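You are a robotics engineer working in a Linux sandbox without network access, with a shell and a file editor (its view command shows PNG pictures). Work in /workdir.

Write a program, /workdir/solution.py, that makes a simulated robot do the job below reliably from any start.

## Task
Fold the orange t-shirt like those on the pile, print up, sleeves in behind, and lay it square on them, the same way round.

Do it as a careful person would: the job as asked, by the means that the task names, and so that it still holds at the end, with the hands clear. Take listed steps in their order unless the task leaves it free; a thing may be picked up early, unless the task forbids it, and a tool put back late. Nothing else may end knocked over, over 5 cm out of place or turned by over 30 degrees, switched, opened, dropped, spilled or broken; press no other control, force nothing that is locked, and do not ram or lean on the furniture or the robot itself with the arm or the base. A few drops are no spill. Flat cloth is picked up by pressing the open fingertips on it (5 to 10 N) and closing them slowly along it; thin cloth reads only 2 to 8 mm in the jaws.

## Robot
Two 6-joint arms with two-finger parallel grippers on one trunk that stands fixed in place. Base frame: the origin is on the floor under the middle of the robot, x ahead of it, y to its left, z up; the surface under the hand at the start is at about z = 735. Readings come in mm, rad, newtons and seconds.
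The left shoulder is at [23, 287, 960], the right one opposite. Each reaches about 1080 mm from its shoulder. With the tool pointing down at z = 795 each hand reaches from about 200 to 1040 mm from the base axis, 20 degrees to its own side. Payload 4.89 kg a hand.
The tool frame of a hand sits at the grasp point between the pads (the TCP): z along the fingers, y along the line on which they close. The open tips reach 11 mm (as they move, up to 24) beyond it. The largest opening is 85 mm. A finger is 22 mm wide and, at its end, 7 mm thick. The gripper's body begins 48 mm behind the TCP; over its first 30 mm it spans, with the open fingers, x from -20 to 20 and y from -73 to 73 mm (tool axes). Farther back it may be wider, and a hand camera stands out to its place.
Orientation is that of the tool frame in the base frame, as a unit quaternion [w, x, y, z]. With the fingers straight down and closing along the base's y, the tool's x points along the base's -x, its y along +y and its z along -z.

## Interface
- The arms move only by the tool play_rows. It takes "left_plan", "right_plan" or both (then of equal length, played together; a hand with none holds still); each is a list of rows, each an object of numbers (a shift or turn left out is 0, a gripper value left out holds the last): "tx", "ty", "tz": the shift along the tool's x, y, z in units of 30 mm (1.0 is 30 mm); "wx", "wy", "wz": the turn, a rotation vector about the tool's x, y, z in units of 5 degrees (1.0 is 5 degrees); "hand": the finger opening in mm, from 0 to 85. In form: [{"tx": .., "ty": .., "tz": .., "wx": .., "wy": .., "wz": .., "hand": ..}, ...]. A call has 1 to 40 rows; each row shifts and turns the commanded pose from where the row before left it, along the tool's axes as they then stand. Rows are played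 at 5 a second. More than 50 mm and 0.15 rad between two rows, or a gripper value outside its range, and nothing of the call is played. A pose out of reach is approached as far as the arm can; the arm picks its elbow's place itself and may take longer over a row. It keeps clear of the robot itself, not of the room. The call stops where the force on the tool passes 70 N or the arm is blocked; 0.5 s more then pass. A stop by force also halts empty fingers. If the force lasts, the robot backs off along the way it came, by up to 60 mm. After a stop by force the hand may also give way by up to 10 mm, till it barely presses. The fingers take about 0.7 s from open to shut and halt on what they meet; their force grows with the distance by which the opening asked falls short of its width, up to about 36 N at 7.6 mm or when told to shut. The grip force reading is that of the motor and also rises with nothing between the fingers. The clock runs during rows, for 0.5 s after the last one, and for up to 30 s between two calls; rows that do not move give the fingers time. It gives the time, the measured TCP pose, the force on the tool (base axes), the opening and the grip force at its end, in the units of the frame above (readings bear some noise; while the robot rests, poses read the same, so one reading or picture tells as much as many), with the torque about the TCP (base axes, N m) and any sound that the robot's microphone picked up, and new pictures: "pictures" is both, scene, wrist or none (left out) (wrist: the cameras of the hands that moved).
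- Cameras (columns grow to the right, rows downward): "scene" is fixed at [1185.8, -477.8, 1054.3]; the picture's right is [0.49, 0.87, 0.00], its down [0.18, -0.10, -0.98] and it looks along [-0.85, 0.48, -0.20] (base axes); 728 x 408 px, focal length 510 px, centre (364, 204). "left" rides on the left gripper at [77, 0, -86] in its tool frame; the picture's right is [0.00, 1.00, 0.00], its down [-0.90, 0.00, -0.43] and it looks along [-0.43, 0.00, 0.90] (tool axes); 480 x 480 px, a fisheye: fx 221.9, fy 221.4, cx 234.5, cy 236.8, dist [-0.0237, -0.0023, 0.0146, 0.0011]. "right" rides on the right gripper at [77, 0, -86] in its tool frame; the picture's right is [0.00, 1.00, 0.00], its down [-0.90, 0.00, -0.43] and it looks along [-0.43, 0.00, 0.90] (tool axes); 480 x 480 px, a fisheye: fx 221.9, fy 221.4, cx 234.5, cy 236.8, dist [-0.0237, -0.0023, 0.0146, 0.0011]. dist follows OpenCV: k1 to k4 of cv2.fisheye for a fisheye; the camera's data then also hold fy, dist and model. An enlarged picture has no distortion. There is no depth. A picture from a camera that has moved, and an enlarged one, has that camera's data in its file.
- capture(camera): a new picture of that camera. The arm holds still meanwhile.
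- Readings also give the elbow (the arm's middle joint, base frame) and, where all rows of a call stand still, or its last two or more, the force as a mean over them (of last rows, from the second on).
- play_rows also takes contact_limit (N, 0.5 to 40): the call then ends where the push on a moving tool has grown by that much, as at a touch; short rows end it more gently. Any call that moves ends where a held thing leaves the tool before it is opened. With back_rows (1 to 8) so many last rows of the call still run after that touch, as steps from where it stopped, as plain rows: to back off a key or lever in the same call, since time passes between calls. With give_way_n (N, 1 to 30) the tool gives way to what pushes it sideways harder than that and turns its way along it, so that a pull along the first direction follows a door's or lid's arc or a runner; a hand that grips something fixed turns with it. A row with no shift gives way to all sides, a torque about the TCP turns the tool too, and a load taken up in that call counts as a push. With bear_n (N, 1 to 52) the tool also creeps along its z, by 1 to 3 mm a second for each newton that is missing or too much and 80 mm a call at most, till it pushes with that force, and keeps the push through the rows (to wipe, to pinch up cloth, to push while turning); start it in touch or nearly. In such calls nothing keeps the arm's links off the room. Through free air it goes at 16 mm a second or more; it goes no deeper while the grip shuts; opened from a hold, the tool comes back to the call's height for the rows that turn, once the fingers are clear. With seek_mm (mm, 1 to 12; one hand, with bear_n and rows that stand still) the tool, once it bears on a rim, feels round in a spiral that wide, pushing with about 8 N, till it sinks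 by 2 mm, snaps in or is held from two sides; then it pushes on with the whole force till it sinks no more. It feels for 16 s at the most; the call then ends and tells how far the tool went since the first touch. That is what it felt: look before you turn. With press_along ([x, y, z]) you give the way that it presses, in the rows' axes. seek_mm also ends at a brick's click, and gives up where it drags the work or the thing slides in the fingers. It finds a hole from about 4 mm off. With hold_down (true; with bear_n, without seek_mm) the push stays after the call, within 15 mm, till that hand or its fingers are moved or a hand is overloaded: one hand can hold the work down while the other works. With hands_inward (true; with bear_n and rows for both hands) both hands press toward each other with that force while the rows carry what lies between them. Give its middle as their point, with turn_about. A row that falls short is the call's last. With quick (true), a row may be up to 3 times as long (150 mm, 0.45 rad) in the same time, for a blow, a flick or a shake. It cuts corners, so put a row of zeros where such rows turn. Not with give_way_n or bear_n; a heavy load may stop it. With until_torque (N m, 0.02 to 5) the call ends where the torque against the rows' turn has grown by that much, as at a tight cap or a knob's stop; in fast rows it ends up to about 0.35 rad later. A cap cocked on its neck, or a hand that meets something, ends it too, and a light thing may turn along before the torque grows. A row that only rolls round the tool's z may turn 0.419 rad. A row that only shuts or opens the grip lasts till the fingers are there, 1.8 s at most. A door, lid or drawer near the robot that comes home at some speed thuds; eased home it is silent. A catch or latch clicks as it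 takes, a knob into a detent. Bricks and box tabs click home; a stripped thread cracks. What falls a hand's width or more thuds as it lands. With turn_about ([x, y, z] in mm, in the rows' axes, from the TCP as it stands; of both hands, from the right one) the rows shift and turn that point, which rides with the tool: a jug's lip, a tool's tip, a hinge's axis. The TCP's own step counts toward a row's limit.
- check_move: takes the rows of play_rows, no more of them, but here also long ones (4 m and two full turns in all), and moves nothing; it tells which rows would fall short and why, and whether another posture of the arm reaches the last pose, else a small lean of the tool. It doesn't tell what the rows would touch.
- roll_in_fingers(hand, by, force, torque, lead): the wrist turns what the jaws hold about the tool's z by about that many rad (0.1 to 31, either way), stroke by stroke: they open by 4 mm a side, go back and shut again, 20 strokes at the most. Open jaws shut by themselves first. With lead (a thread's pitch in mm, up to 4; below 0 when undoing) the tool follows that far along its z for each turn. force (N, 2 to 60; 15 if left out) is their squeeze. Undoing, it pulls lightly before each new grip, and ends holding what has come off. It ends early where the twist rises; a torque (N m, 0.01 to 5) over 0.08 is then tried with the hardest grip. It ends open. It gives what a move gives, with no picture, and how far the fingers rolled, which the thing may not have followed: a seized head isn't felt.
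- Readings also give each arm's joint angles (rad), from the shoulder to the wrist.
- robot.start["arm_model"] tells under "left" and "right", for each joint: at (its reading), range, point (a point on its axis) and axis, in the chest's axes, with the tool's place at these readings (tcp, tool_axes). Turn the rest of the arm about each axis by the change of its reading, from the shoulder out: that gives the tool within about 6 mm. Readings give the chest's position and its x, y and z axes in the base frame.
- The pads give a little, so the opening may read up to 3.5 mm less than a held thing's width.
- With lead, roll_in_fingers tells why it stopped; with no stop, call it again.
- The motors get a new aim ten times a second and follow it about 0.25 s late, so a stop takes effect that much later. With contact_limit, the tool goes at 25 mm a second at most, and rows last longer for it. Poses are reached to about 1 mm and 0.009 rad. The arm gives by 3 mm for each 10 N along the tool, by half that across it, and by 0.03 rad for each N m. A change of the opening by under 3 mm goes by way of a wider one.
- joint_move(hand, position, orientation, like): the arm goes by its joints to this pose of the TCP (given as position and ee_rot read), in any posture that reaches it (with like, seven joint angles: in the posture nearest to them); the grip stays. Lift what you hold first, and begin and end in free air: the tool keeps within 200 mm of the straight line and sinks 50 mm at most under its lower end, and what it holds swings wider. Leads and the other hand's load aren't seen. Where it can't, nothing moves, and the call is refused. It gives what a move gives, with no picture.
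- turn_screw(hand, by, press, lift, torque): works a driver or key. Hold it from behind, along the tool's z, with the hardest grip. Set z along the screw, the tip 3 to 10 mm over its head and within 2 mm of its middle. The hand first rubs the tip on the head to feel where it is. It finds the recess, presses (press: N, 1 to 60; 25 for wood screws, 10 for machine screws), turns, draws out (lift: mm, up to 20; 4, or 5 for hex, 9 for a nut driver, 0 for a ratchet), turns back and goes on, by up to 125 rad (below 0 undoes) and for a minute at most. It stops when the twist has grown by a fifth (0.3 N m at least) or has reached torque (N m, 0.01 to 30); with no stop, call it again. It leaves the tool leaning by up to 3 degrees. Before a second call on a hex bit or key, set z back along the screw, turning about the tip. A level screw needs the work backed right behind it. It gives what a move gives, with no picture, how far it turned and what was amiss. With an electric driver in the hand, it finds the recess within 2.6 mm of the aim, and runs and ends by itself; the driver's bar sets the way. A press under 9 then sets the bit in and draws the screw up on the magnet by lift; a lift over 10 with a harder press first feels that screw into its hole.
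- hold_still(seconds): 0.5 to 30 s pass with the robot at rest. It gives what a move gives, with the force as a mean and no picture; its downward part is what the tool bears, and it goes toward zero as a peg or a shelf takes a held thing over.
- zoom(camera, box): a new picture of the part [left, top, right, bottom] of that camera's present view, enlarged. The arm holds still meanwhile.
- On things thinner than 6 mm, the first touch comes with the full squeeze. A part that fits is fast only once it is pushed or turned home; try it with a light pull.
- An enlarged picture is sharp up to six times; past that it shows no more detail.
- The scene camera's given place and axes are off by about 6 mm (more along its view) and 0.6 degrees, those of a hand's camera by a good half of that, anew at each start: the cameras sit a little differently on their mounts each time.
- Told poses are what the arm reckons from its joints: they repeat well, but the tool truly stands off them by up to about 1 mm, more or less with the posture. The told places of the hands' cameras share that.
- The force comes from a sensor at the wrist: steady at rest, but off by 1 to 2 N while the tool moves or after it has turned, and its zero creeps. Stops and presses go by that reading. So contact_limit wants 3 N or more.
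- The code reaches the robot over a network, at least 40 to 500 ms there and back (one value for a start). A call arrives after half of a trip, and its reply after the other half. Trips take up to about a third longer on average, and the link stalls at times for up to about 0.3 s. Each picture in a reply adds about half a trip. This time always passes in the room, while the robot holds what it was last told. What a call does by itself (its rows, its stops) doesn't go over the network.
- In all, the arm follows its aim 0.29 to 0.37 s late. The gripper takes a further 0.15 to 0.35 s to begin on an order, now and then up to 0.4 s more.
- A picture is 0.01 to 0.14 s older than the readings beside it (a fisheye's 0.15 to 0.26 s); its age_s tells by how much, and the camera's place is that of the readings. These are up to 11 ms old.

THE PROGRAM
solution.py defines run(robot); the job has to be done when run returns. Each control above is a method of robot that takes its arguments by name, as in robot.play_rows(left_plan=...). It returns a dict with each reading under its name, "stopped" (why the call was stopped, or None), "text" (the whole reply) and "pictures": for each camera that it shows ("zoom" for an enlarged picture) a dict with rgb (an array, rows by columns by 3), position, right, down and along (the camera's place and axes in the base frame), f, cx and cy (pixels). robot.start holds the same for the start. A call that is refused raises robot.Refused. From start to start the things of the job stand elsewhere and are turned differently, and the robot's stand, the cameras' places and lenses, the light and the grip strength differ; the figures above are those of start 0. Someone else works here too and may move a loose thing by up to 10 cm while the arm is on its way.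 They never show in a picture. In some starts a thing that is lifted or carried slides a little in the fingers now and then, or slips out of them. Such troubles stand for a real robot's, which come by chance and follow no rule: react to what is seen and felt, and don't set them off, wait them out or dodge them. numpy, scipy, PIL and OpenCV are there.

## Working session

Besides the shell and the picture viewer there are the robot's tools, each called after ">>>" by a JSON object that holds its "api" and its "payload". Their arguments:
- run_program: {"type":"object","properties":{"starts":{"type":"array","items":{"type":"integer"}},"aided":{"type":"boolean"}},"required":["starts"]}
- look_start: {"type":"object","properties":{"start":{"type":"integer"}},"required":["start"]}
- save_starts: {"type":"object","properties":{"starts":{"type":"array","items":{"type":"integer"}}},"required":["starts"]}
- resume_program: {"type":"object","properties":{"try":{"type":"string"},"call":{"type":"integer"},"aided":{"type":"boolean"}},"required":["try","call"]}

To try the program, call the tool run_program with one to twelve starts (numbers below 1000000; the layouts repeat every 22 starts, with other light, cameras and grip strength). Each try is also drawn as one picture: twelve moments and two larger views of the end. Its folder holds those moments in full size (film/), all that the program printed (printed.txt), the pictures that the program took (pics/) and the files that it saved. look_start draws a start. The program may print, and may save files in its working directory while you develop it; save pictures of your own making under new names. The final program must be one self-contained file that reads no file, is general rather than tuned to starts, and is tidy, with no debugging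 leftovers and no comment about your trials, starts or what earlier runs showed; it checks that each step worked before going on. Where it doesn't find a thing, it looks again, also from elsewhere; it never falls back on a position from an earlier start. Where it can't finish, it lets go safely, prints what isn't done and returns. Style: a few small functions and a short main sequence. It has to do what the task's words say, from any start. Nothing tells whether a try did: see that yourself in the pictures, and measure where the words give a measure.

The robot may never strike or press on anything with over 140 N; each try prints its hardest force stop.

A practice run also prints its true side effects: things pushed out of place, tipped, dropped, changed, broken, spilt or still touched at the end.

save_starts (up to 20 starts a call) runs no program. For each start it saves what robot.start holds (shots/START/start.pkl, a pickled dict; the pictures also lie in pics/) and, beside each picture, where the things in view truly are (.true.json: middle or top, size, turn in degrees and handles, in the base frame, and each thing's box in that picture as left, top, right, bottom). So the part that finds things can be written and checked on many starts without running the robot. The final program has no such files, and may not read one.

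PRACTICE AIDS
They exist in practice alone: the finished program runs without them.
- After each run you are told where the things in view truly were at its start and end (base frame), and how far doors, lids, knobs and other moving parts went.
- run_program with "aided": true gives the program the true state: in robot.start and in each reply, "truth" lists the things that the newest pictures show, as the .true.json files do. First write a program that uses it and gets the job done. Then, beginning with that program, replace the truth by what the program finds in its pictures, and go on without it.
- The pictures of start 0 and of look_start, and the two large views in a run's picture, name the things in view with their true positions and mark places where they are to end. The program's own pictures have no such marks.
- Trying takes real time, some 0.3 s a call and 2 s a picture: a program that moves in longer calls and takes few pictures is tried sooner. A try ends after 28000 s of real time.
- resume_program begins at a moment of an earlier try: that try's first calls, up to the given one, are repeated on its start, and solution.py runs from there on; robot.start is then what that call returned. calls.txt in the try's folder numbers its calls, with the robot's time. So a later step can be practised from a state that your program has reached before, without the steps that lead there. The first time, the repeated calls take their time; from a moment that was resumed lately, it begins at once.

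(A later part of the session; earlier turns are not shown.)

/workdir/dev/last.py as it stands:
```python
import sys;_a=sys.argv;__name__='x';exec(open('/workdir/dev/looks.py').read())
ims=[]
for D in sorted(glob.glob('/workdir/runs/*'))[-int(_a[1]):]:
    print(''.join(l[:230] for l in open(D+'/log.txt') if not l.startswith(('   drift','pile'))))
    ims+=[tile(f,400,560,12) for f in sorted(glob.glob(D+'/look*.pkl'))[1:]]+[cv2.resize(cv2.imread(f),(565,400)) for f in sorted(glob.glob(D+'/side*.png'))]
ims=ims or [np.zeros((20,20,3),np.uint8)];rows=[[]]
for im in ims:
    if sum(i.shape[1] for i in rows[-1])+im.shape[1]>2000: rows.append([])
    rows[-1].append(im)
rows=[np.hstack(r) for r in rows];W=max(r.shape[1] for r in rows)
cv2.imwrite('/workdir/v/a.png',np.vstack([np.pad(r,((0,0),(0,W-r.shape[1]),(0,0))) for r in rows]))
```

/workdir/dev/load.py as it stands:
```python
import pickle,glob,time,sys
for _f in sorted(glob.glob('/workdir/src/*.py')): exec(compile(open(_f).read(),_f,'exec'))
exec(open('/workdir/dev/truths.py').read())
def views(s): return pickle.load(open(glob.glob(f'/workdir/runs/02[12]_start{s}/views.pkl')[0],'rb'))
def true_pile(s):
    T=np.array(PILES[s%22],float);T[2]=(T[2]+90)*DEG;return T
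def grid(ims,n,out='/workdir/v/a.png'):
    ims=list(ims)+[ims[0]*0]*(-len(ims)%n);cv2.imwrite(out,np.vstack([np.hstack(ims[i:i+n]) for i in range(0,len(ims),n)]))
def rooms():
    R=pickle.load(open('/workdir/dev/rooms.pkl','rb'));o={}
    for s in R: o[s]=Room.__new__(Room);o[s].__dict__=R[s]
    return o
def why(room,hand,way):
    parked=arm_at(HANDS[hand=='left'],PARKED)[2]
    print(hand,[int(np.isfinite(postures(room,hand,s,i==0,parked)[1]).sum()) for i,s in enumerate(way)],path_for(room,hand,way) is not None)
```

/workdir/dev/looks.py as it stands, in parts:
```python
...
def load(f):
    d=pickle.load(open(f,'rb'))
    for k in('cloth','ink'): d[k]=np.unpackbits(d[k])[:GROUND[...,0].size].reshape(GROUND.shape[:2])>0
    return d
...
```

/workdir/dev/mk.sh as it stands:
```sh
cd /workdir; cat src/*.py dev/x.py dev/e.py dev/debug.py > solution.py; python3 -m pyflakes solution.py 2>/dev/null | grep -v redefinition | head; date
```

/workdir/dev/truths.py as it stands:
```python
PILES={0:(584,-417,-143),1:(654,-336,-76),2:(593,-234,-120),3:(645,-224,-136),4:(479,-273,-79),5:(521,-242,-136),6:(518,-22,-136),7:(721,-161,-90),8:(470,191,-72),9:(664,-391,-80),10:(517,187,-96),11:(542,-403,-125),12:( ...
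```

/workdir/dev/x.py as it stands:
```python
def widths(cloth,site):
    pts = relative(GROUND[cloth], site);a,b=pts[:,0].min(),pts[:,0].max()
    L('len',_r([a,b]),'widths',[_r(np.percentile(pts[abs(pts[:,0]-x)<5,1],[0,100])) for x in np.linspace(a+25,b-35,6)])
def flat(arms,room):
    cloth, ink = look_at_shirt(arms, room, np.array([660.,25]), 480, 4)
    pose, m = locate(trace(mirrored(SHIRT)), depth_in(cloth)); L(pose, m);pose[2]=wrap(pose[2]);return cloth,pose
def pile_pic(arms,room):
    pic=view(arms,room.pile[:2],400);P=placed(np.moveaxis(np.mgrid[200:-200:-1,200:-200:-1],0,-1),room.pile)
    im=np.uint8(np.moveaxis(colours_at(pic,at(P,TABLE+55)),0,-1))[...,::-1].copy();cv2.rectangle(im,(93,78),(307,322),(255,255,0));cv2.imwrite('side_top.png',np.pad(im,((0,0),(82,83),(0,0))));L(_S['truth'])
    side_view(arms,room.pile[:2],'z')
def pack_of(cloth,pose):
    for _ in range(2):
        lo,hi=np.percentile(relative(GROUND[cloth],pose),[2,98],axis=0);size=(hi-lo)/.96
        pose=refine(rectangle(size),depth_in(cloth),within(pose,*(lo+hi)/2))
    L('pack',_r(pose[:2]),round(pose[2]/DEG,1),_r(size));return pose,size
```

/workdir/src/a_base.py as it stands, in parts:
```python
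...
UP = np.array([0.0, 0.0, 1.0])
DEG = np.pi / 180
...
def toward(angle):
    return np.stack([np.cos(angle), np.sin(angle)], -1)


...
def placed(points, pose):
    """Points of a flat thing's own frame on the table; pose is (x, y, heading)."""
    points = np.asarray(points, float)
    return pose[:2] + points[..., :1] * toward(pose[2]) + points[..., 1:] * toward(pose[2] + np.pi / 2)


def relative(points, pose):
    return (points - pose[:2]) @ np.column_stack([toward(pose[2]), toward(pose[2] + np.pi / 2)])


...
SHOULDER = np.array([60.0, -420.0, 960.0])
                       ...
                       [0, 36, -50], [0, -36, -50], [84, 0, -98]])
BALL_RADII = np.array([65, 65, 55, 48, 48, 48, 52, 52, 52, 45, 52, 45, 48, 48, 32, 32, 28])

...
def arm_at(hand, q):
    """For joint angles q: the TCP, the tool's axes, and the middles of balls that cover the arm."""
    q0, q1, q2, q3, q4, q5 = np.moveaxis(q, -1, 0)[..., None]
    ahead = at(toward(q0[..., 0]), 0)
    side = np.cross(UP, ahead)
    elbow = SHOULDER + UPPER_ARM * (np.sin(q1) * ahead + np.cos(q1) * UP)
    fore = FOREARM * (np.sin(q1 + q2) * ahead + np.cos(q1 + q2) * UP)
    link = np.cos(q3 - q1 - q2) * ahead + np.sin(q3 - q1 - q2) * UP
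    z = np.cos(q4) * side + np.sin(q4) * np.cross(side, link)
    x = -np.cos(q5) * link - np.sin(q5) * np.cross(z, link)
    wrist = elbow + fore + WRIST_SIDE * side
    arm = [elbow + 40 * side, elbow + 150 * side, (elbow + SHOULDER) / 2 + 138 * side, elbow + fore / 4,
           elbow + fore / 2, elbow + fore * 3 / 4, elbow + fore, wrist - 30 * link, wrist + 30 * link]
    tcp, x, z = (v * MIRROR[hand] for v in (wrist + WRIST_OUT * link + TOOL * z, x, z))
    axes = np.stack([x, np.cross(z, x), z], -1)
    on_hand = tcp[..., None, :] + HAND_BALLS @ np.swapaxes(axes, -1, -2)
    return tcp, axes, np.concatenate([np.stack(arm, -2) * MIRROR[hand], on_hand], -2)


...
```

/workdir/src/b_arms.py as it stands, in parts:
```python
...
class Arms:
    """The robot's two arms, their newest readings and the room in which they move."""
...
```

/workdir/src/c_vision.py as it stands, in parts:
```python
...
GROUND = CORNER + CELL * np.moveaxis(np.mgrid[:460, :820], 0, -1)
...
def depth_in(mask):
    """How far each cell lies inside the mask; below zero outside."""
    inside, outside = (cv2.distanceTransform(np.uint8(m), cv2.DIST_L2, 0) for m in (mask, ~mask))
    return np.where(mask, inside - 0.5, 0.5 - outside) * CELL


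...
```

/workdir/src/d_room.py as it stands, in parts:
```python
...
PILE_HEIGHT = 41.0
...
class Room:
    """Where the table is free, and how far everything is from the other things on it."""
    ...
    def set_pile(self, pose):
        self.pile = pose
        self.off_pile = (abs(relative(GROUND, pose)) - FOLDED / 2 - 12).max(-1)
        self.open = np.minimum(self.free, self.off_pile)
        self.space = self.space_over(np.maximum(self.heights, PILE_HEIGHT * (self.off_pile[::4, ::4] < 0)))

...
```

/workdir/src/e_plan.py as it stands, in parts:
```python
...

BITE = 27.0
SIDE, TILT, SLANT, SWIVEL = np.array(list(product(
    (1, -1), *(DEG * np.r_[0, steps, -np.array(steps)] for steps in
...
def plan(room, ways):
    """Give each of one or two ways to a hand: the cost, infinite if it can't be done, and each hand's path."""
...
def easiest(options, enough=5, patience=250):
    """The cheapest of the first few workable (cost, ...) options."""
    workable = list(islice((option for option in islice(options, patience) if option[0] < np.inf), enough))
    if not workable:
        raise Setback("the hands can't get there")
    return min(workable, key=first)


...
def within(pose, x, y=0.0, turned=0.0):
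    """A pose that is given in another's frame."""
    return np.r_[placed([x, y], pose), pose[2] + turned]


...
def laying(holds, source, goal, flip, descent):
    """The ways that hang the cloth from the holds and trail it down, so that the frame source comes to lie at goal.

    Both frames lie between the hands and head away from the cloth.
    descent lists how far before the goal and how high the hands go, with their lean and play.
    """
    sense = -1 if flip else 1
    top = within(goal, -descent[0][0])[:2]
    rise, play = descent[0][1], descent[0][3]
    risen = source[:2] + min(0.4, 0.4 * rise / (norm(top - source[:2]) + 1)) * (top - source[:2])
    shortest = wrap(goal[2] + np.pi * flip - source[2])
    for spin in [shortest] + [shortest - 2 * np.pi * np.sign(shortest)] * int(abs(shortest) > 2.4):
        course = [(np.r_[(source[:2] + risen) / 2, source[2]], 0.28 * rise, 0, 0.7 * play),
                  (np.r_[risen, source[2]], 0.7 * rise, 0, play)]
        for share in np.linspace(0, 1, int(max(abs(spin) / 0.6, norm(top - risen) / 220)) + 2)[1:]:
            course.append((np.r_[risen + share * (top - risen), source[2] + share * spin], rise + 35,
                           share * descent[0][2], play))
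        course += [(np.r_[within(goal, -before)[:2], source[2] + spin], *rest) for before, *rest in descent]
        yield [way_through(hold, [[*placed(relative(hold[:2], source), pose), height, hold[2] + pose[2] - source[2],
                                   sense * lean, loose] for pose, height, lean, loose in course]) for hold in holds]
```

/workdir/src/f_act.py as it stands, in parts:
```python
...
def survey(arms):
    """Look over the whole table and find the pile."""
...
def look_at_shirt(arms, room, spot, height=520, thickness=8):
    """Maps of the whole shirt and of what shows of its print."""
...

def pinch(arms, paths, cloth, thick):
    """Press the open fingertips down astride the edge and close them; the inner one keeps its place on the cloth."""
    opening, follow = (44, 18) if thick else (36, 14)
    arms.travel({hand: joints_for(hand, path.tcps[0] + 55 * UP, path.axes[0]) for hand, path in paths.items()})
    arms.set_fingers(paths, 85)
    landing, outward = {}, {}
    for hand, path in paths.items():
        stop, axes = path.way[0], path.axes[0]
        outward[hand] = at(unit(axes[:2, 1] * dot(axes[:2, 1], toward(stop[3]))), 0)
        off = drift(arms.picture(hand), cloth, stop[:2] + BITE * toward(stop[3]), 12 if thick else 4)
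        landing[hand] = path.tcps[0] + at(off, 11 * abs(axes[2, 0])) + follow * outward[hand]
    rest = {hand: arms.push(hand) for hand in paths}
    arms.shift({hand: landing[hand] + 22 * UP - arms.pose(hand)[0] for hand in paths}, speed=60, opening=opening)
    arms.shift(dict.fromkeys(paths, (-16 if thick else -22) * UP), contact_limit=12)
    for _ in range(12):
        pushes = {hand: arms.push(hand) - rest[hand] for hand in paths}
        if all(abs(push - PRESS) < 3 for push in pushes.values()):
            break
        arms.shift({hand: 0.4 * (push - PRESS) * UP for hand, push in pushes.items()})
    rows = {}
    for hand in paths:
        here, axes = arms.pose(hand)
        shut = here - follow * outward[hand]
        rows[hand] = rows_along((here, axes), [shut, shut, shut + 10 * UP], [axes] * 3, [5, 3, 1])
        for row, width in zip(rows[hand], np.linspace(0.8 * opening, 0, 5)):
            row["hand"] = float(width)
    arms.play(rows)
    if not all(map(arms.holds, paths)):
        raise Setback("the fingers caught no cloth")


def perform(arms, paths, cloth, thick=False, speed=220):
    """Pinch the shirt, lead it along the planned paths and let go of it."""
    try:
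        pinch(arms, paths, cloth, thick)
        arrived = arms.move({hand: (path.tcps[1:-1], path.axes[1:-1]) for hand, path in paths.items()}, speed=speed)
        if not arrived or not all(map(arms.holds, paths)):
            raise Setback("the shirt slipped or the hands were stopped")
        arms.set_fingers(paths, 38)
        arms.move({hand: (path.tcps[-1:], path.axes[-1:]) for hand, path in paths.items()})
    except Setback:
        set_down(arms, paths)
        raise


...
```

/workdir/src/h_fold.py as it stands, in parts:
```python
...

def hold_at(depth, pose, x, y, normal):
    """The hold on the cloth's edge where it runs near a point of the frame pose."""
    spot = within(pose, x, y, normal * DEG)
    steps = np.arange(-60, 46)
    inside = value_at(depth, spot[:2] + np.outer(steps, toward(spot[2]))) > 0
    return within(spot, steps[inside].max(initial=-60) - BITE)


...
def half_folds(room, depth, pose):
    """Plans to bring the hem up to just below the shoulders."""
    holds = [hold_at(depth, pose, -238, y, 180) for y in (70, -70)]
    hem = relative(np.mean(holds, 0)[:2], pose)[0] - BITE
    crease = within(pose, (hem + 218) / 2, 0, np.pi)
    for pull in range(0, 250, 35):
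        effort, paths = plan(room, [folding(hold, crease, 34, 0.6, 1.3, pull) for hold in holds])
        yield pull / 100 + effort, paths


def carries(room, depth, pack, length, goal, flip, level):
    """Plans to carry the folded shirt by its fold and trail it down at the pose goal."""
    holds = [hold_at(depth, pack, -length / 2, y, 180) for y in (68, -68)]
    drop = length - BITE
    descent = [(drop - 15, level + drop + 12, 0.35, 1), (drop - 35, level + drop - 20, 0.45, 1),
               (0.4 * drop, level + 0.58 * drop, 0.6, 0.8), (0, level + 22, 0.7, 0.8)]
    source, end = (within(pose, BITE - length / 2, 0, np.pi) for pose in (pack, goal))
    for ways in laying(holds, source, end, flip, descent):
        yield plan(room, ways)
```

```bash
cd /workdir && cat > /tmp/p.py <<'E'
def sub(f,*prs):
    s=open('/workdir/'+f).read()
    for a,b in zip(prs[::2],prs[1::2]):
        assert a in s,(f,a)
        s=s.replace(a,b)
    open('/workdir/'+f,'w').write(s)
E
cp /tmp/p.py dev/sub.py; cat >> /tmp/p.py <<'E'
sub('src/a_base.py',"[65, 65, 55, 48,","[65, 65, 70, 58, 58, 58, 48,",
'''    arm = [elbow + 40 * side, elbow + 150 * side, (elbow + SHOULDER) / 2 + 138 * side, elbow + fore / 4,
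           elbow + fore / 2, elbow + fore * 3 / 4, elbow + fore, wrist - 30 * link, wrist + 30 * link]''',
'''    arm = [elbow + 40 * side, elbow + 150 * side, *np.linspace(SHOULDER, elbow, 5)[:4] + 138 * side,
           *np.linspace(elbow, elbow + fore, 5)[1:], wrist - 30 * link, wrist + 30 * link]''')
sub('src/e_plan.py',"BITE = 27.0\n",'''# How far from the edge the fingers shut, how wide they open for it, and how thick the cloth lies there.
Grip = namedtuple("Grip", "bite opening thickness")
THIN, THICK, BULKY = Grip(27, 36, 4), Grip(27, 44, 12), Grip(36, 54, 14)

''')
sub('src/f_act.py',"def pinch(arms, paths, cloth, thick):","def pinch(arms, paths, cloth, grip):","    opening, follow = (44, 18) if thick else (36, 14)\n","    follow = grip.opening / 2 - 4\n",
"BITE * toward(stop[3]), 12 if thick else 4)","grip.bite * toward(stop[3]), grip.thickness)","opening=opening)","opening=grip.opening)","(-16 if thick else -22) * UP","(0.75 * grip.thickness - 25) * UP","0.8 * opening","0.8 * grip.opening",
"cloth, thick=False, speed","cloth, grip, speed","pinch(arms, paths, cloth, thick)","pinch(arms, paths, cloth, grip)")
sub('src/h_fold.py',"x, y, normal):","x, y, normal, grip=THIN):","-60) - BITE)","-60) - grip.bite)","[0] - BITE","[0] - THICK.bite",
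"by its fold and","by its shoulders and","pack, -length / 2, y, 180) for y in (68, -68)","pack, length / 2, y, 0, BULKY) for y in (74, -74)","length - BITE","length - BULKY.bite","within(pose, BITE - length / 2, 0, np.pi)","within(pose, length / 2 - BULKY.bite)",
'''[(drop - 15, level + drop + 12, 0.35, 1), (drop - 35, level + drop - 20, 0.45, 1),
               (0.4 * drop, level + 0.58 * drop, 0.6, 0.8), (0, level + 22, 0.7, 0.8)]''',
'''[(drop - 10, level + drop + 12, 0, 1.4), (drop - 30, level + drop - 20, 0.1, 1.4),
               (0.4 * drop, level + 0.52 * drop, 0.3, 1.4), (0, level + 22, 0.5, 1.4)]''')
sub('src/e_plan.py',"    sense = -1 if flip else 1\n","    sense = -1 if flip else 1\n")
E
python3 /tmp/p.py; sed -i 's/,17)/,20)/; 6,$d' /tmp/a.py; python3 /tmp/a.py
cat > dev/e.py <<'E'
PICS='scene'
def run(robot):
    arms = Arms(robot)
    room = survey(arms)
    cloth,_=look_at_shirt(arms, room, np.array([762.,30]),400,15)
    pack,size=pack_of(cloth,np.array([762.,30,0]))
    goal=np.array([620,20,np.pi/2])
    perform(arms,easiest(carries(room,depth_in(cloth),pack,size[0],goal,False,0))[1],cloth,BULKY,150)
    cloth,_=look_at_shirt(arms, room, goal[:2],400,15);widths(cloth,goal)
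    pack,size=pack_of(cloth,goal)
    perform(arms,easiest(carries(room,depth_in(cloth),pack,size[0],room.pile,True,PILE_HEIGHT))[1],cloth,BULKY,150)
    pile_pic(arms,room)
E
sh dev/mk.sh;cat > /tmp/a.py <<'E'
exec(open('/workdir/dev/load.py').read());r=rooms()[20]
pack=np.array([762,30,0.]);depth=depth_in((abs(relative(GROUND,pack))<[120,108]).all(-1))
for xy in ((740,-30),(620,20),(550,20)):
  for a in (90,-90):
    for flip in (0,):
        g=np.r_[xy,a*DEG];d2=depth_in((abs(relative(GROUND,g))<[120,108]).all(-1))
        print(xy,a,flip,[round(float(c),1) for c,_ in carries(r,depth,pack,239,g,flip,0)],[round(float(c),1) for c,_ in carries(r,d2,g,239,r.pile,1-flip,41)])
E
python3 /tmp/a.py
```

```text
[ 424. -294.  877.] [(-2, (11, 3)), (3, (10, 3)), (24, (12, 3))] [-0.4  0.9 -0. ] [-0.6  0.7  0.4]
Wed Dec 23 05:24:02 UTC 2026
(740, -30) 90 0 [1.8] [inf]
(740, -30) -90 0 [1.9] [0.8]
(620, 20) 90 0 [1.3] [1.1]
(620, 20) -90 0 [1.0] [0.8]
(550, 20) 90 0 [0.9] [1.1]
(550, 20) -90 0 [0.8] [0.8]
```

>>> {"api": "resume_program", "payload": {"try": "034_start42", "call": 101, "aided": true}}

```text
start 42: the program ran to its end; ended at 328 s after 53 calls; force stops 0; side effects: cs leaflet was pushed out of place; picture: runs/035_start42/film.png
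truly, at the start (base frame, mm): orange t-shirt middle [478.0, 19.0, 765.0], its own corners (two of the hem, then the upper outer ends) [[409.0, 61.0, 737.0], [458.0, -6.0, 740.0], [441.0, -60.0, 736.0], [450.0, 120.0, 736.0]], the middle of its top edge [565.0, -33.0, 744.0], 18% lying open; leaflet middle [738.0, 530.0, 868.0], turned -90.0 degrees; folded orange t-shirt middle [504.0, -329.0, 766.0], turned -63.0 degrees; walnut front plate middle [545.0, 470.0, 745.0], turned -88.0 degrees; folded orange t-shirt middle [511.0, -320.0, 745.0], turned -65.0 degrees; copper dome tweeter middle [415.0, 450.0, 744.0], turned -90.0 degrees; felt damper middle [415.0, 510.0, 755.0], turned -90.0 degrees; birch driver board middle [545.0, 630.0, 743.0], turned -92.0 degrees
truly, at the end (base frame, mm): orange t-shirt middle [456.0, -256.0, 779.0], its own corners (two of the hem, then the upper outer ends) [[518.0, -211.0, 795.0], [566.0, -358.0, 805.0], [470.0, -184.0, 783.0], [438.0, -123.0, 746.0]], the middle of its top edge [354.0, -166.0, 737.0], 29% lying open; folded orange t-shirt middle [504.0, -328.0, 766.0], turned -63.0 degrees; folded orange t-shirt middle [511.0, -320.0, 745.0], turned -65.0 degrees
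```

```bash
cd /workdir && python3 dev/last.py 1
```

```text
look0249 real=185 area=49 ink=0 ([[876, -22, 745], [883, 78, 742], [760, 35, 751], [787, 80, 759], [889, 31, 737]], 0.28, 777.0)
pack [762, 30] 0.9 [237, 206]
  go left t=249 cpu=3 cost=0.2 from [842, 105] yaw 1 to [546, 101, 22] yaw 90 tilts [0, 0, 0, 0, 0, 0, 0, 6, 17, 29, 29]
  go right t=249 cpu=3 cost=0.5 from [842, -43] yaw 1 to [694, 99, 22] yaw 90 tilts [0, 0, 15, 15, 15, 28, 28, 29, 15, 15, 15]
   pinched [('left', 4.8, 24.0, 11), ('right', 3.2, 4.8, 14)]
look0285 real=241 area=52 ink=0 ([[710, 94, 737], [575, 119, 737], [608, -22, 754], [645, 56, 738], [475, 42, 737]], 0.29, 781.0)
len [-135, 120] widths [[-60, 140], [-70, 142], [-92, 178], [-100, 160], [-98, 140], [-75, 123]]
pack [585, 6] 76.9 [226, 243]
  go right t=286 cpu=5 cost=0.4 from [532, 103] yaw 77 to [604, -363, 63] yaw -154 tilts [0, 0, 0, 0, 0, 0, 0, 0, 6, 17, 29, 29]
  go left t=286 cpu=5 cost=0.8 from [678, 79] yaw 77 to [530, -234, 63] yaw -154 tilts [28, 28, 28, 28, 28, 28, 28, 28, 29, 32, 39, 39]
   pinched [('right', 4.0, 23.7, 20), ('left', 5.6, 4.2, 10)]
{'name': 'orange t-shirt', 'centre': [456.0, -256.0, 779.0], 'corners': [[313.0, -153.0, 745.0], [482.0, -402.0, 784.0], [622.0, -357.0, 793.0], [464.0, -112.0, 749.0]], 'top_z': 840.0, 'own_corners': [[518.0, -211.0, 795.0], [566end real=301
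```

View /workdir/v/a.png

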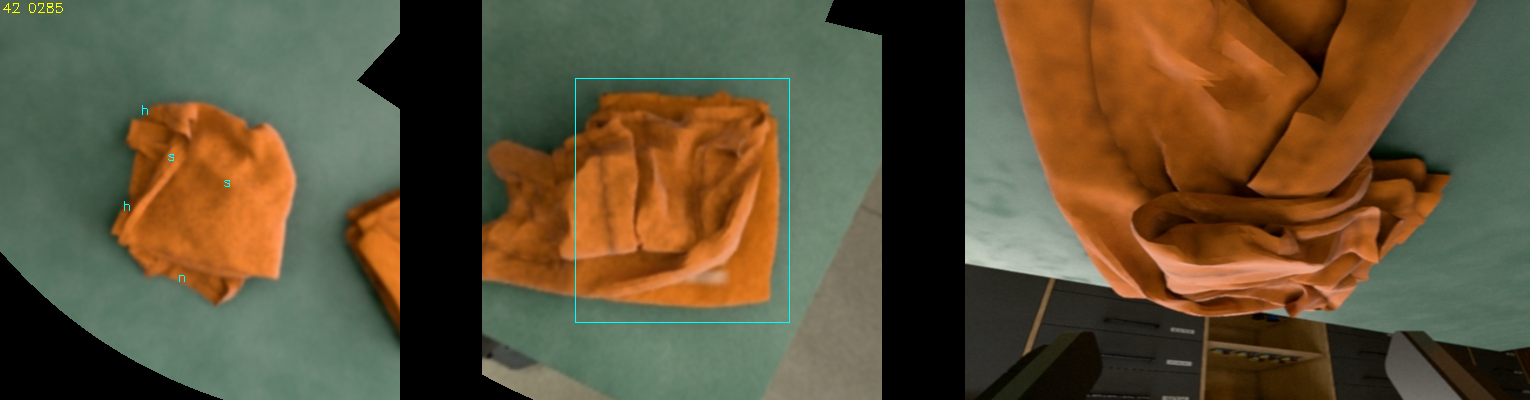

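```bash
cd /workdir && grep drift runs/035_start42/log.txt; cat > dev/quick.py <<'E'
import pickle,zlib,base64,numpy as np
R=pickle.load(open('/workdir/dev/rooms.pkl','rb'))[20]
b=base64.b85encode(zlib.compress(pickle.dumps((R['table']>0,R['free']>0,R['heights'].astype('i2'),R['pile']))))
print(f'''def survey(arms):
    import zlib,base64
    t,f,h,p=pickle.loads(zlib.decompress(base64.b85decode({b!r})))
    r=arms.room=Room.__new__(Room);r.table=depth_in(t);r.free=depth_in(f);r.heights=h;r.set_pile(p);return r''')
E
python3 dev/quick.py > dev/q20.py; cp dev/q20.py dev/e.py; cat >> dev/e.py <<'E'
PICS='wrist';VERBOSE=1
_wt=way_through
def way_through(h,s):
    w=_wt(h,s);w[0,4]=.22;return w
def run(robot):
    arms = Arms(robot)
    room = survey(arms)
    cloth,_=look_at_shirt(arms, room, np.array([762.,30]),400,15)
    pack,size=pack_of(cloth,np.array([762.,30,0]))
    goal=np.array([620,20,-np.pi/2])
    perform(arms,easiest(carries(room,depth_in(cloth),pack,size[0],goal,False,0))[1],cloth,BULKY,150)
    cloth,_=look_at_shirt(arms, room, goal[:2],400,15);widths(cloth,goal)
    pack,size=pack_of(cloth,goal)
    perform(arms,easiest(carries(room,depth_in(cloth),pack,size[0],room.pile,True,PILE_HEIGHT))[1],cloth,BULKY,150)
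    pile_pic(arms,room)
E
sh dev/mk.sh
```

```text
   drift [6 6]
   drift [ 6 -4]
   drift [10 -4]
   drift [2 0]
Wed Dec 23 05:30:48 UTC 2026
```

>>> {"api": "resume_program", "payload": {"try": "034_start42", "call": 101, "aided": true}}

```text
start 42: the program ran to its end; ended at 317 s after 46 calls; force stops 0; side effects: cs leaflet was pushed out of place; picture: runs/036_start42/film.png
truly, at the start (base frame, mm): orange t-shirt middle [478.0, 19.0, 765.0], its own corners (two of the hem, then the upper outer ends) [[409.0, 61.0, 737.0], [458.0, -6.0, 740.0], [441.0, -60.0, 736.0], [450.0, 120.0, 736.0]], the middle of its top edge [565.0, -33.0, 744.0], 18% lying open; leaflet middle [738.0, 530.0, 868.0], turned -90.0 degrees; folded orange t-shirt middle [504.0, -329.0, 766.0], turned -63.0 degrees; walnut front plate middle [545.0, 470.0, 745.0], turned -88.0 degrees; folded orange t-shirt middle [511.0, -320.0, 745.0], turned -65.0 degrees; copper dome tweeter middle [415.0, 450.0, 744.0], turned -90.0 degrees; felt damper middle [415.0, 510.0, 755.0], turned -90.0 degrees; birch driver board middle [545.0, 630.0, 743.0], turned -92.0 degrees
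truly, at the end (base frame, mm): orange t-shirt middle [509.0, -342.0, 797.0], its own corners (two of the hem, then the upper outer ends) [[589.0, -256.0, 798.0], [623.0, -353.0, 796.0], [493.0, -342.0, 805.0], [533.0, -375.0, 795.0]], the middle of its top edge [598.0, -312.0, 787.0], 24% lying open; folded orange t-shirt middle [504.0, -328.0, 766.0], turned -63.0 degrees; folded orange t-shirt middle [511.0, -320.0, 745.0], turned -65.0 degrees
```

```bash
cd /workdir && cp dev/q20.py dev/e.py; cat >> dev/e.py <<'E'
PICS='scene'
def carries(room, depth, pack, length, goal, flip, level):
    holds = [hold_at(depth, pack, -length / 2, y, 180) for y in (68, -68)]
    drop = length - 27
    descent = [(drop - 15, level + drop + 12, 0.35, 1), (drop - 35, level + drop - 20, 0.45, 1),
               (0.4 * drop, level + 0.58 * drop, 0.6, 0.8), (0, level + 22, 0.7, 0.8)]
    source, end = (within(pose, 27 - length / 2, 0, np.pi) for pose in (pack, goal))
    for ways in laying(holds, source, end, flip, descent):
        yield plan(room, ways)
def run(robot):
    arms = Arms(robot)
    room = survey(arms)
    cloth,_=look_at_shirt(arms, room, np.array([762.,30]),400,15)
    pack,size=pack_of(cloth,np.array([762.,30,0]))
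    holds=[hold_at(depth_in(cloth), pack, -119, y, 180) for y in (68, -68)]
    poses=[within(within(pack,0,70,-a),0,-70) for a in np.linspace(0,np.pi/2,6)];poses.append(within(poses[-1],-40))
    ways=[way_through(h,[[*placed(relative(h[:2],pack),p),24,p[2]+np.pi,.5,1] for p in poses]) for h in holds]
    perform(arms,plan(room,ways)[1],cloth,THICK,150);goal=poses[-1]
    cloth,_=look_at_shirt(arms, room, goal[:2],400,15);widths(cloth,goal)
    pack,size=pack_of(cloth,goal)
    perform(arms,easiest(carries(room,depth_in(cloth),pack,size[0],room.pile,True,PILE_HEIGHT))[1],cloth,THICK,150)
    pile_pic(arms,room)
E
sh dev/mk.sh
```

```text
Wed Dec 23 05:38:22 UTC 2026
```

>>> {"api": "resume_program", "payload": {"try": "034_start42", "call": 101, "aided": true}}

```text
start 42: the program ran to its end; ended at 226 s after 3 calls; force stops 0; side effects: cs leaflet was pushed out of place; picture: runs/037_start42/film.png
truly, at the start (base frame, mm): orange t-shirt middle [478.0, 19.0, 765.0], its own corners (two of the hem, then the upper outer ends) [[409.0, 61.0, 737.0], [458.0, -6.0, 740.0], [441.0, -60.0, 736.0], [450.0, 120.0, 736.0]], the middle of its top edge [565.0, -33.0, 744.0], 18% lying open; leaflet middle [738.0, 530.0, 868.0], turned -90.0 degrees; folded orange t-shirt middle [504.0, -329.0, 766.0], turned -63.0 degrees; walnut front plate middle [545.0, 470.0, 745.0], turned -88.0 degrees; folded orange t-shirt middle [511.0, -320.0, 745.0], turned -65.0 degrees; copper dome tweeter middle [415.0, 450.0, 744.0], turned -90.0 degrees; felt damper middle [415.0, 510.0, 755.0], turned -90.0 degrees; birch driver board middle [545.0, 630.0, 743.0], turned -92.0 degrees
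truly, at the end (base frame, mm): orange t-shirt middle [763.0, 29.0, 748.0], its own corners (two of the hem, then the upper outer ends) [[876.0, -22.0, 745.0], [883.0, 78.0, 742.0], [760.0, 35.0, 751.0], [787.0, 80.0, 759.0]], the middle of its top edge [889.0, 31.0, 737.0], 28% lying open
```

```bash
cd /workdir && python3 dev/last.py 2
```

```text
     . 224.6 2 {} [(298, [1, -1, 0], 85.2), (457, [6, -2, -11], 85.2)] 
     . 225.5 1 {} [(298, [1, -1, 0], 85.2), (457, [6, -2, -11], 85.2)] 
look0225 real=3 area=49 ink=0 ([[876, -22, 745], [883, 78, 742], [760, 35, 751], [787, 80, 759], [889, 31, 737]], 0.28, 777.0)
pack [762, 30] 1.0 [237, 206]
  go left t=226 cpu=2 cost=0.7 from [842, 105] yaw 1 to [694, -61, 22] yaw -90 tilts [19, 15, 15, 15, 15, 15, 15, 16, 23, 32, 32]
  go right t=226 cpu=2 cost=2.1 from [842, -43] yaw 1 to [546, -59, 22] yaw -90 tilts [30, 52, 52, 52, 52, 52, 52, 52, 54, 42, 53]
     . 233.1 30 {} [(56, [0, -1, 2], 85.2), (54, [1, 0, -1], 85.2)] 
     . 233.9 1 {} [(55, [0, -2, 2], 85.2), (54, [0, -1, -1], 85.2)] 
  ! play None ['left hand out of reach, approached as far as the arm can: row 2 (row 2: joint 3 at its end (1 is at the shoulder); short by 9.0 mm and 0.0 rad)'] [([854, 97, 803], [0.298, 1.443, 0.0, 0.023, 1.23, 1.817, 1.634], 54     . 236.2 4 {} [(45, [1, -1, 3], 54.4), (41, [0, 0, -1], 54.4)] 
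     . 237.5 1 {'contact_limit': 12} [(31, [0, 0, 0], 54.4), (26, [0, -1, 1], 54.4)] 
     . 238.3 1 {} [(28, [0, 0, 0], 54.4), (24, [0, -1, 1], 54.4)] 
     . 239.5 1 {} [(24, [0, 1, 0], 54.4), (22, [0, -1, 1], 54.4)] 
     . 240.3 1 {} [(21, [0, 0, -1], 54.4), (20, [0, 0, 0], 54.4)] 
     . 241.2 1 {} [(16, [0, 0, 0], 54.4), (18, [0, -1, 0], 54.4)] 
     . 242.1 1 {} [(13, [0, 0, 0], 54.4), (15, [0, -1, 0], 54.4)] 
     . 242.9 1 {} [(10, [1, 0, 1], 54.4), (13, [0, 0, 0], 54.4)] 
     . 243.8 1 {} [(9, [0, 0, 4], 54.8), (10, [0, 0, 1], 54.4)] 
     . 246.5 1 {} [(8, [1, 0, 4], 53.6), (10, [-1, -1, 3], 54.4)] 
     . 247.3 1 {} [(6, [1, 0, 5], 55.2), (9, [0, 0, 5], 54.8)] 
     . 248.2 1 {} [(5, [2, 1, 5], 56.0), (9, [1, -1, 6], 54.8)] 
     . 249.1 1 {} [(3, [1, 0, 5], 56.4), (9, [1, -1, 6], 54.8)] 
     . 250.7 1 {} [(2, [1, 0, 6], 56.4), (9, [2, 0, 6], 54.0)] 
     . 254.3 9 {} [(10, [0, 0, 3], 7.2), (16, [0, 0, 1], 5.6)] 
   pinched [('left', 7.2, 16.7, 10), ('right', 5.6, 12.7, 16)]
     . 262.0 34 {'pictures': 'wrist'} [(21, [-1, 1, -2], 6.4), (22, [3, 0, -7], 4.4)] 
     . 263.6 1 {'pictures': 'wrist'} [(21, [-1, 1, -3], 38.4), (22, [3, 0, -7], 38.4)] 
     . 264.7 2 {'pictures': 'wrist'} [(47, [0, 2, -3], 38.4), (47, [2, 1, -8], 38.4)] 
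     . 270.5 24 {'pictures': 'wrist'} [(290, [0, 0, -2], 38.4), (456, [5, -2, -9], 38.4)] 
     . 272.0 1 {'pictures': 'wrist'} [(290, [-1, 0, -2], 85.2), (456, [6, -2, -10], 85.2)] 
look0272 real=153 area=45 ink=0 ([[565, -85, 754], [674, -85, 741], [628, 21, 753], [672, -8, 749], [620, -79, 737]], 0.24, 778.0)
len [-122, 115] widths [[-108, 100], [-108, 98], [-110, 95], [-110, 95], [-108, 90], [-105, 90]]
pack [613, 27] -93.2 [221, 205]
  go right t=272 cpu=3 cost=0.2 from [682, -57] yaw -93 to [599, -370, 63] yaw -155 tilts [13, 0, 0, 0, 0, 0, 6, 17, 29, 29]
  go left t=272 cpu=3 cost=0.5 from [534, -45] yaw -93 to [539, -235, 63] yaw -155 tilts [30, 28, 28, 28, 28, 28, 29, 32, 39, 39]
     . 280.7 36 {} [(55, [0, 0, -3], 85.2), (55, [-2, 0, 4], 85.2)] 
     . 281.5 1 {} [(55, [-2, 0, 4], 85.2), (55, [0, 0, -3], 85.2)] 
     . 283.3 4 {} [(22, [-2, 0, 4], 54.0), (27, [1, 0, -3], 54.4)] 
     . 284.6 1 {'contact_limit': 12} [(8, [0, 0, 0], 54.0), (12, [0, 0, 0], 54.4)] 
     . 285.4 1 {} [(4, [0, 0, 1], 54.0), (11, [0, 0, 0], 54.4)] 
     . 286.3 1 {} [(3, [-3, -1, 7], 54.8), (10, [0, 1, 0], 54.4)] 
     . 287.2 1 {} [(2, [-3, -2, 9], 55.6), (9, [0, 0, 2], 54.4)] 
     . 290.2 9 {} [(10, [0, 1, 3], 8.4), (18, [0, 0, 0], 6.8)] 
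   pinched [('right', 8.4, 21.5, 10), ('left', 6.8, 7.9, 18)]
     . 298.6 34 {'pictures': 'wrist'} [(62, [2, -3, -3], 7.6), (64, [0, -1, 0], 6.0)] 
     . 301.0 1 {'pictures': 'wrist'} [(61, [3, -2, -3], 38.4), (64, [0, -1, 0], 38.0)] 
     . 301.9 1 {'pictures': 'wrist'} [(88, [2, -2, -3], 38.4), (88, [0, -2, 0], 38.0)] 
     . 308.4 28 {'pictures': 'wrist'} [(458, [-1, -1, 2], 38.0), (290, [5, -2, -9], 38.4)] 
     . 310.1 1 {'pictures': 'wrist'} [(458, [0, 0, 2], 85.2), (290, [5, -2, -9], 85.2)] 
{'name': 'orange t-shirt', 'centre': [509.0, -342.0, 797.0], 'corners': [[405.0, -276.0, 783.0], [461.0, -468.0, 789.0], [652.0, -373.0, 776.0], [575.0, -206.0, 784.0]], 'top_z': 836.0, 'own_corners': [[589.0, -256.0, 798.0], [623     . 316.5 27 {} [(163, [0, 0, -1], 85.2), (458, [6, -2, -13], 85.2)] 
end real=396

look0225 real=4 area=49 ink=0 ([[876, -22, 745], [883, 78, 742], [760, 35, 751], [787, 80, 759], [889, 31, 737]], 0.28, 777.0)
pack [762, 30] 1.0 [237, 206]
Traceback (most recent call last):
  File "solution.py", line 851, in run
    try: _run(robot)
         ~~~~^^^^^^^
  File "solution.py", line 786, in run
    perform(arms,plan(room,ways)[1],cloth,THICK,150);goal=poses[-1]
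    ~~~~~~~^^^^^^^^^^^^^^^^^^^^^^^^^^^^^^^^^^^^^^^^^
  File "solution.py", line 801, in g
    if before: before(*a,**k)
               ~~~~~~^^^^^^^^
  File "solution.py", line 837, in _perf
    for h,p in paths.items():
               ^^^^^^^^^^^
AttributeError: 'NoneType' object has no attribute 'items'

end real=5
```

View /workdir/v/a.png

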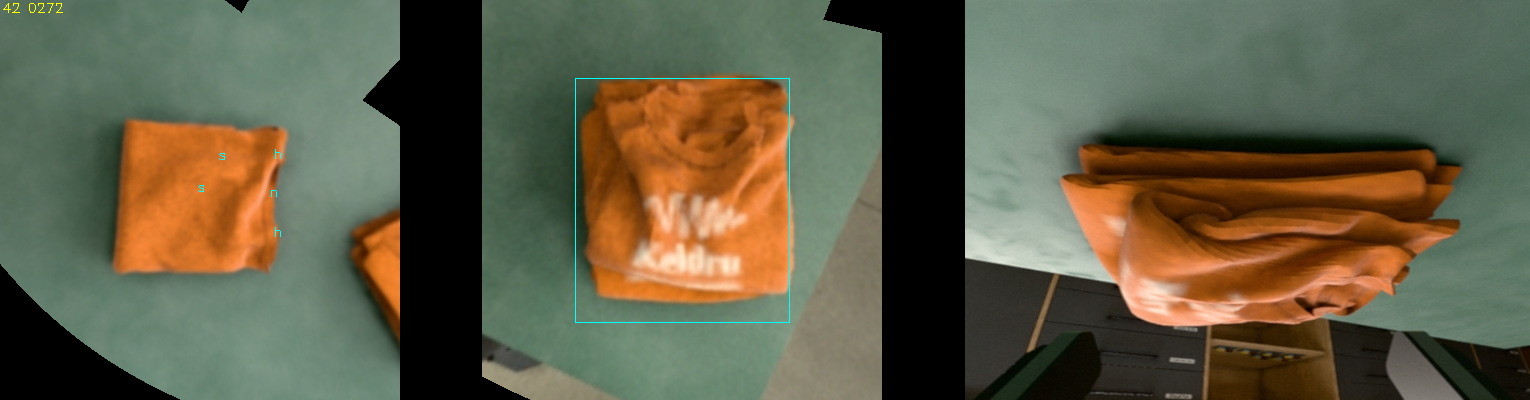

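```bash
cd /workdir && cat > /tmp/a.py <<'E'
exec(open('/workdir/dev/load.py').read());r=rooms()[20]
pack=np.array([762,30,0.]);depth=depth_in((abs(relative(GROUND,pack))<[120,108]).all(-1))
holds=[hold_at(depth, pack, -119, y, 180) for y in (68, -68)]
for a in (90,-90):
    poses=list(np.linspace(pack,[630,0,a*DEG],6));poses.append(within(poses[-1],-50))
    ways=[way_through(h,[[*placed(relative(h[:2],pack),p),24,p[2]+np.pi,.5,1] for p in poses]) for h in holds]
    print(a,plan(r,ways)[0])
E
python3 /tmp/a.py; sed -i 's/^    poses=\[within(within.*/    poses=list(np.linspace(pack,[630,0,-90*DEG],6));poses.append(within(poses[-1],-50))/' dev/e.py; sh dev/mk.sh
```

```text
90 1.2781520076470847
-90 2.4126268708527343
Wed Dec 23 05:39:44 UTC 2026
```

>>> {"api": "resume_program", "payload": {"try": "034_start42", "call": 101, "aided": true}}

```text
start 42: the program ran to its end; ended at 301 s after 34 calls; force stops 0; side effects: cs leaflet was pushed out of place; picture: runs/038_start42/film.png
truly, at the start (base frame, mm): orange t-shirt middle [478.0, 19.0, 765.0], its own corners (two of the hem, then the upper outer ends) [[409.0, 61.0, 737.0], [458.0, -6.0, 740.0], [441.0, -60.0, 736.0], [450.0, 120.0, 736.0]], the middle of its top edge [565.0, -33.0, 744.0], 18% lying open; leaflet middle [738.0, 530.0, 868.0], turned -90.0 degrees; folded orange t-shirt middle [504.0, -329.0, 766.0], turned -63.0 degrees; walnut front plate middle [545.0, 470.0, 745.0], turned -88.0 degrees; folded orange t-shirt middle [511.0, -320.0, 745.0], turned -65.0 degrees; copper dome tweeter middle [415.0, 450.0, 744.0], turned -90.0 degrees; felt damper middle [415.0, 510.0, 755.0], turned -90.0 degrees; birch driver board middle [545.0, 630.0, 743.0], turned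 -92.0 degrees
truly, at the end (base frame, mm): orange t-shirt middle [502.0, -342.0, 792.0], its own corners (two of the hem, then the upper outer ends) [[523.0, -186.0, 779.0], [597.0, -380.0, 782.0], [537.0, -325.0, 796.0], [555.0, -364.0, 784.0]], the middle of its top edge [638.0, -306.0, 768.0], 30% lying open; folded orange t-shirt middle [504.0, -328.0, 766.0], turned -63.0 degrees; folded orange t-shirt middle [511.0, -320.0, 745.0], turned -65.0 degrees
```

```bash
cd /workdir && python3 dev/last.py 1
```

```text
look0225 real=5 area=49 ink=0 ([[876, -22, 745], [883, 78, 742], [760, 35, 751], [787, 80, 759], [889, 31, 737]], 0.28, 777.0)
pack [762, 30] 0.9 [237, 206]
  go left t=226 cpu=2 cost=0.2 from [672, 97] yaw -179 to [698, 139, 24] yaw 90 tilts [0, 29, 29, 29, 32, 32, 32, 32, 32]
  go right t=226 cpu=2 cost=2.1 from [671, -39] yaw -179 to [562, 142, 24] yaw 90 tilts [28, 39, 39, 48, 48, 48, 48, 48, 57]
   pinched [('left', 5.2, 23.7, 11), ('right', 6.0, 13.3, 18)]
look0258 real=192 area=50 ink=0 ([[598, -64, 749], [706, -70, 742], [651, 46, 750], [698, 27, 758], [659, -83, 737]], 0.28, 778.0)
len [-112, 145] widths [[-108, 98], [-102, 105], [-98, 110], [-92, 112], [-90, 118], [-80, 110]]
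pack [637, 42] -84.0 [244, 205]
  go right t=258 cpu=3 cost=0.3 from [695, 136] yaw 96 to [442, -439, 63] yaw 25 tilts [0, 0, 0, 7, 20, 34, 34, 37, 43, 48, 48]
  go left t=258 cpu=3 cost=1.0 from [559, 134] yaw 96 to [394, -311, 63] yaw 25 tilts [28, 40, 40, 40, 42, 44, 44, 46, 51, 46, 46]
   pinched [('right', 6.4, 15.8, 17), ('left', 6.0, 10.8, 20)]
{'name': 'orange t-shirt', 'centre': [502.0, -342.0, 792.0], 'corners': [[374.0, -291.0, 802.0], [441.0, -459.0, 801.0], [654.0, -367.0, 758.0], [598.0, -214.0, 771.0]], 'top_z': 823.0, 'own_corners': [[523.0, -186.0, 779.0], [597end real=339
```

View /workdir/v/a.png

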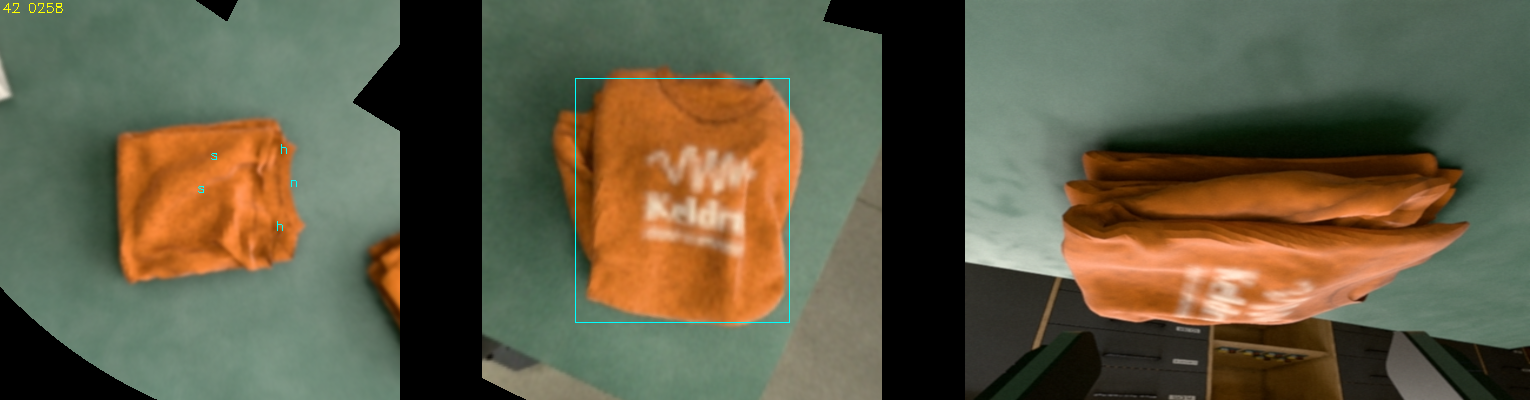

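```bash
cd /workdir
python3 dev/looks.py 024 -1: 4 400 720
```

```text
(no output)
```

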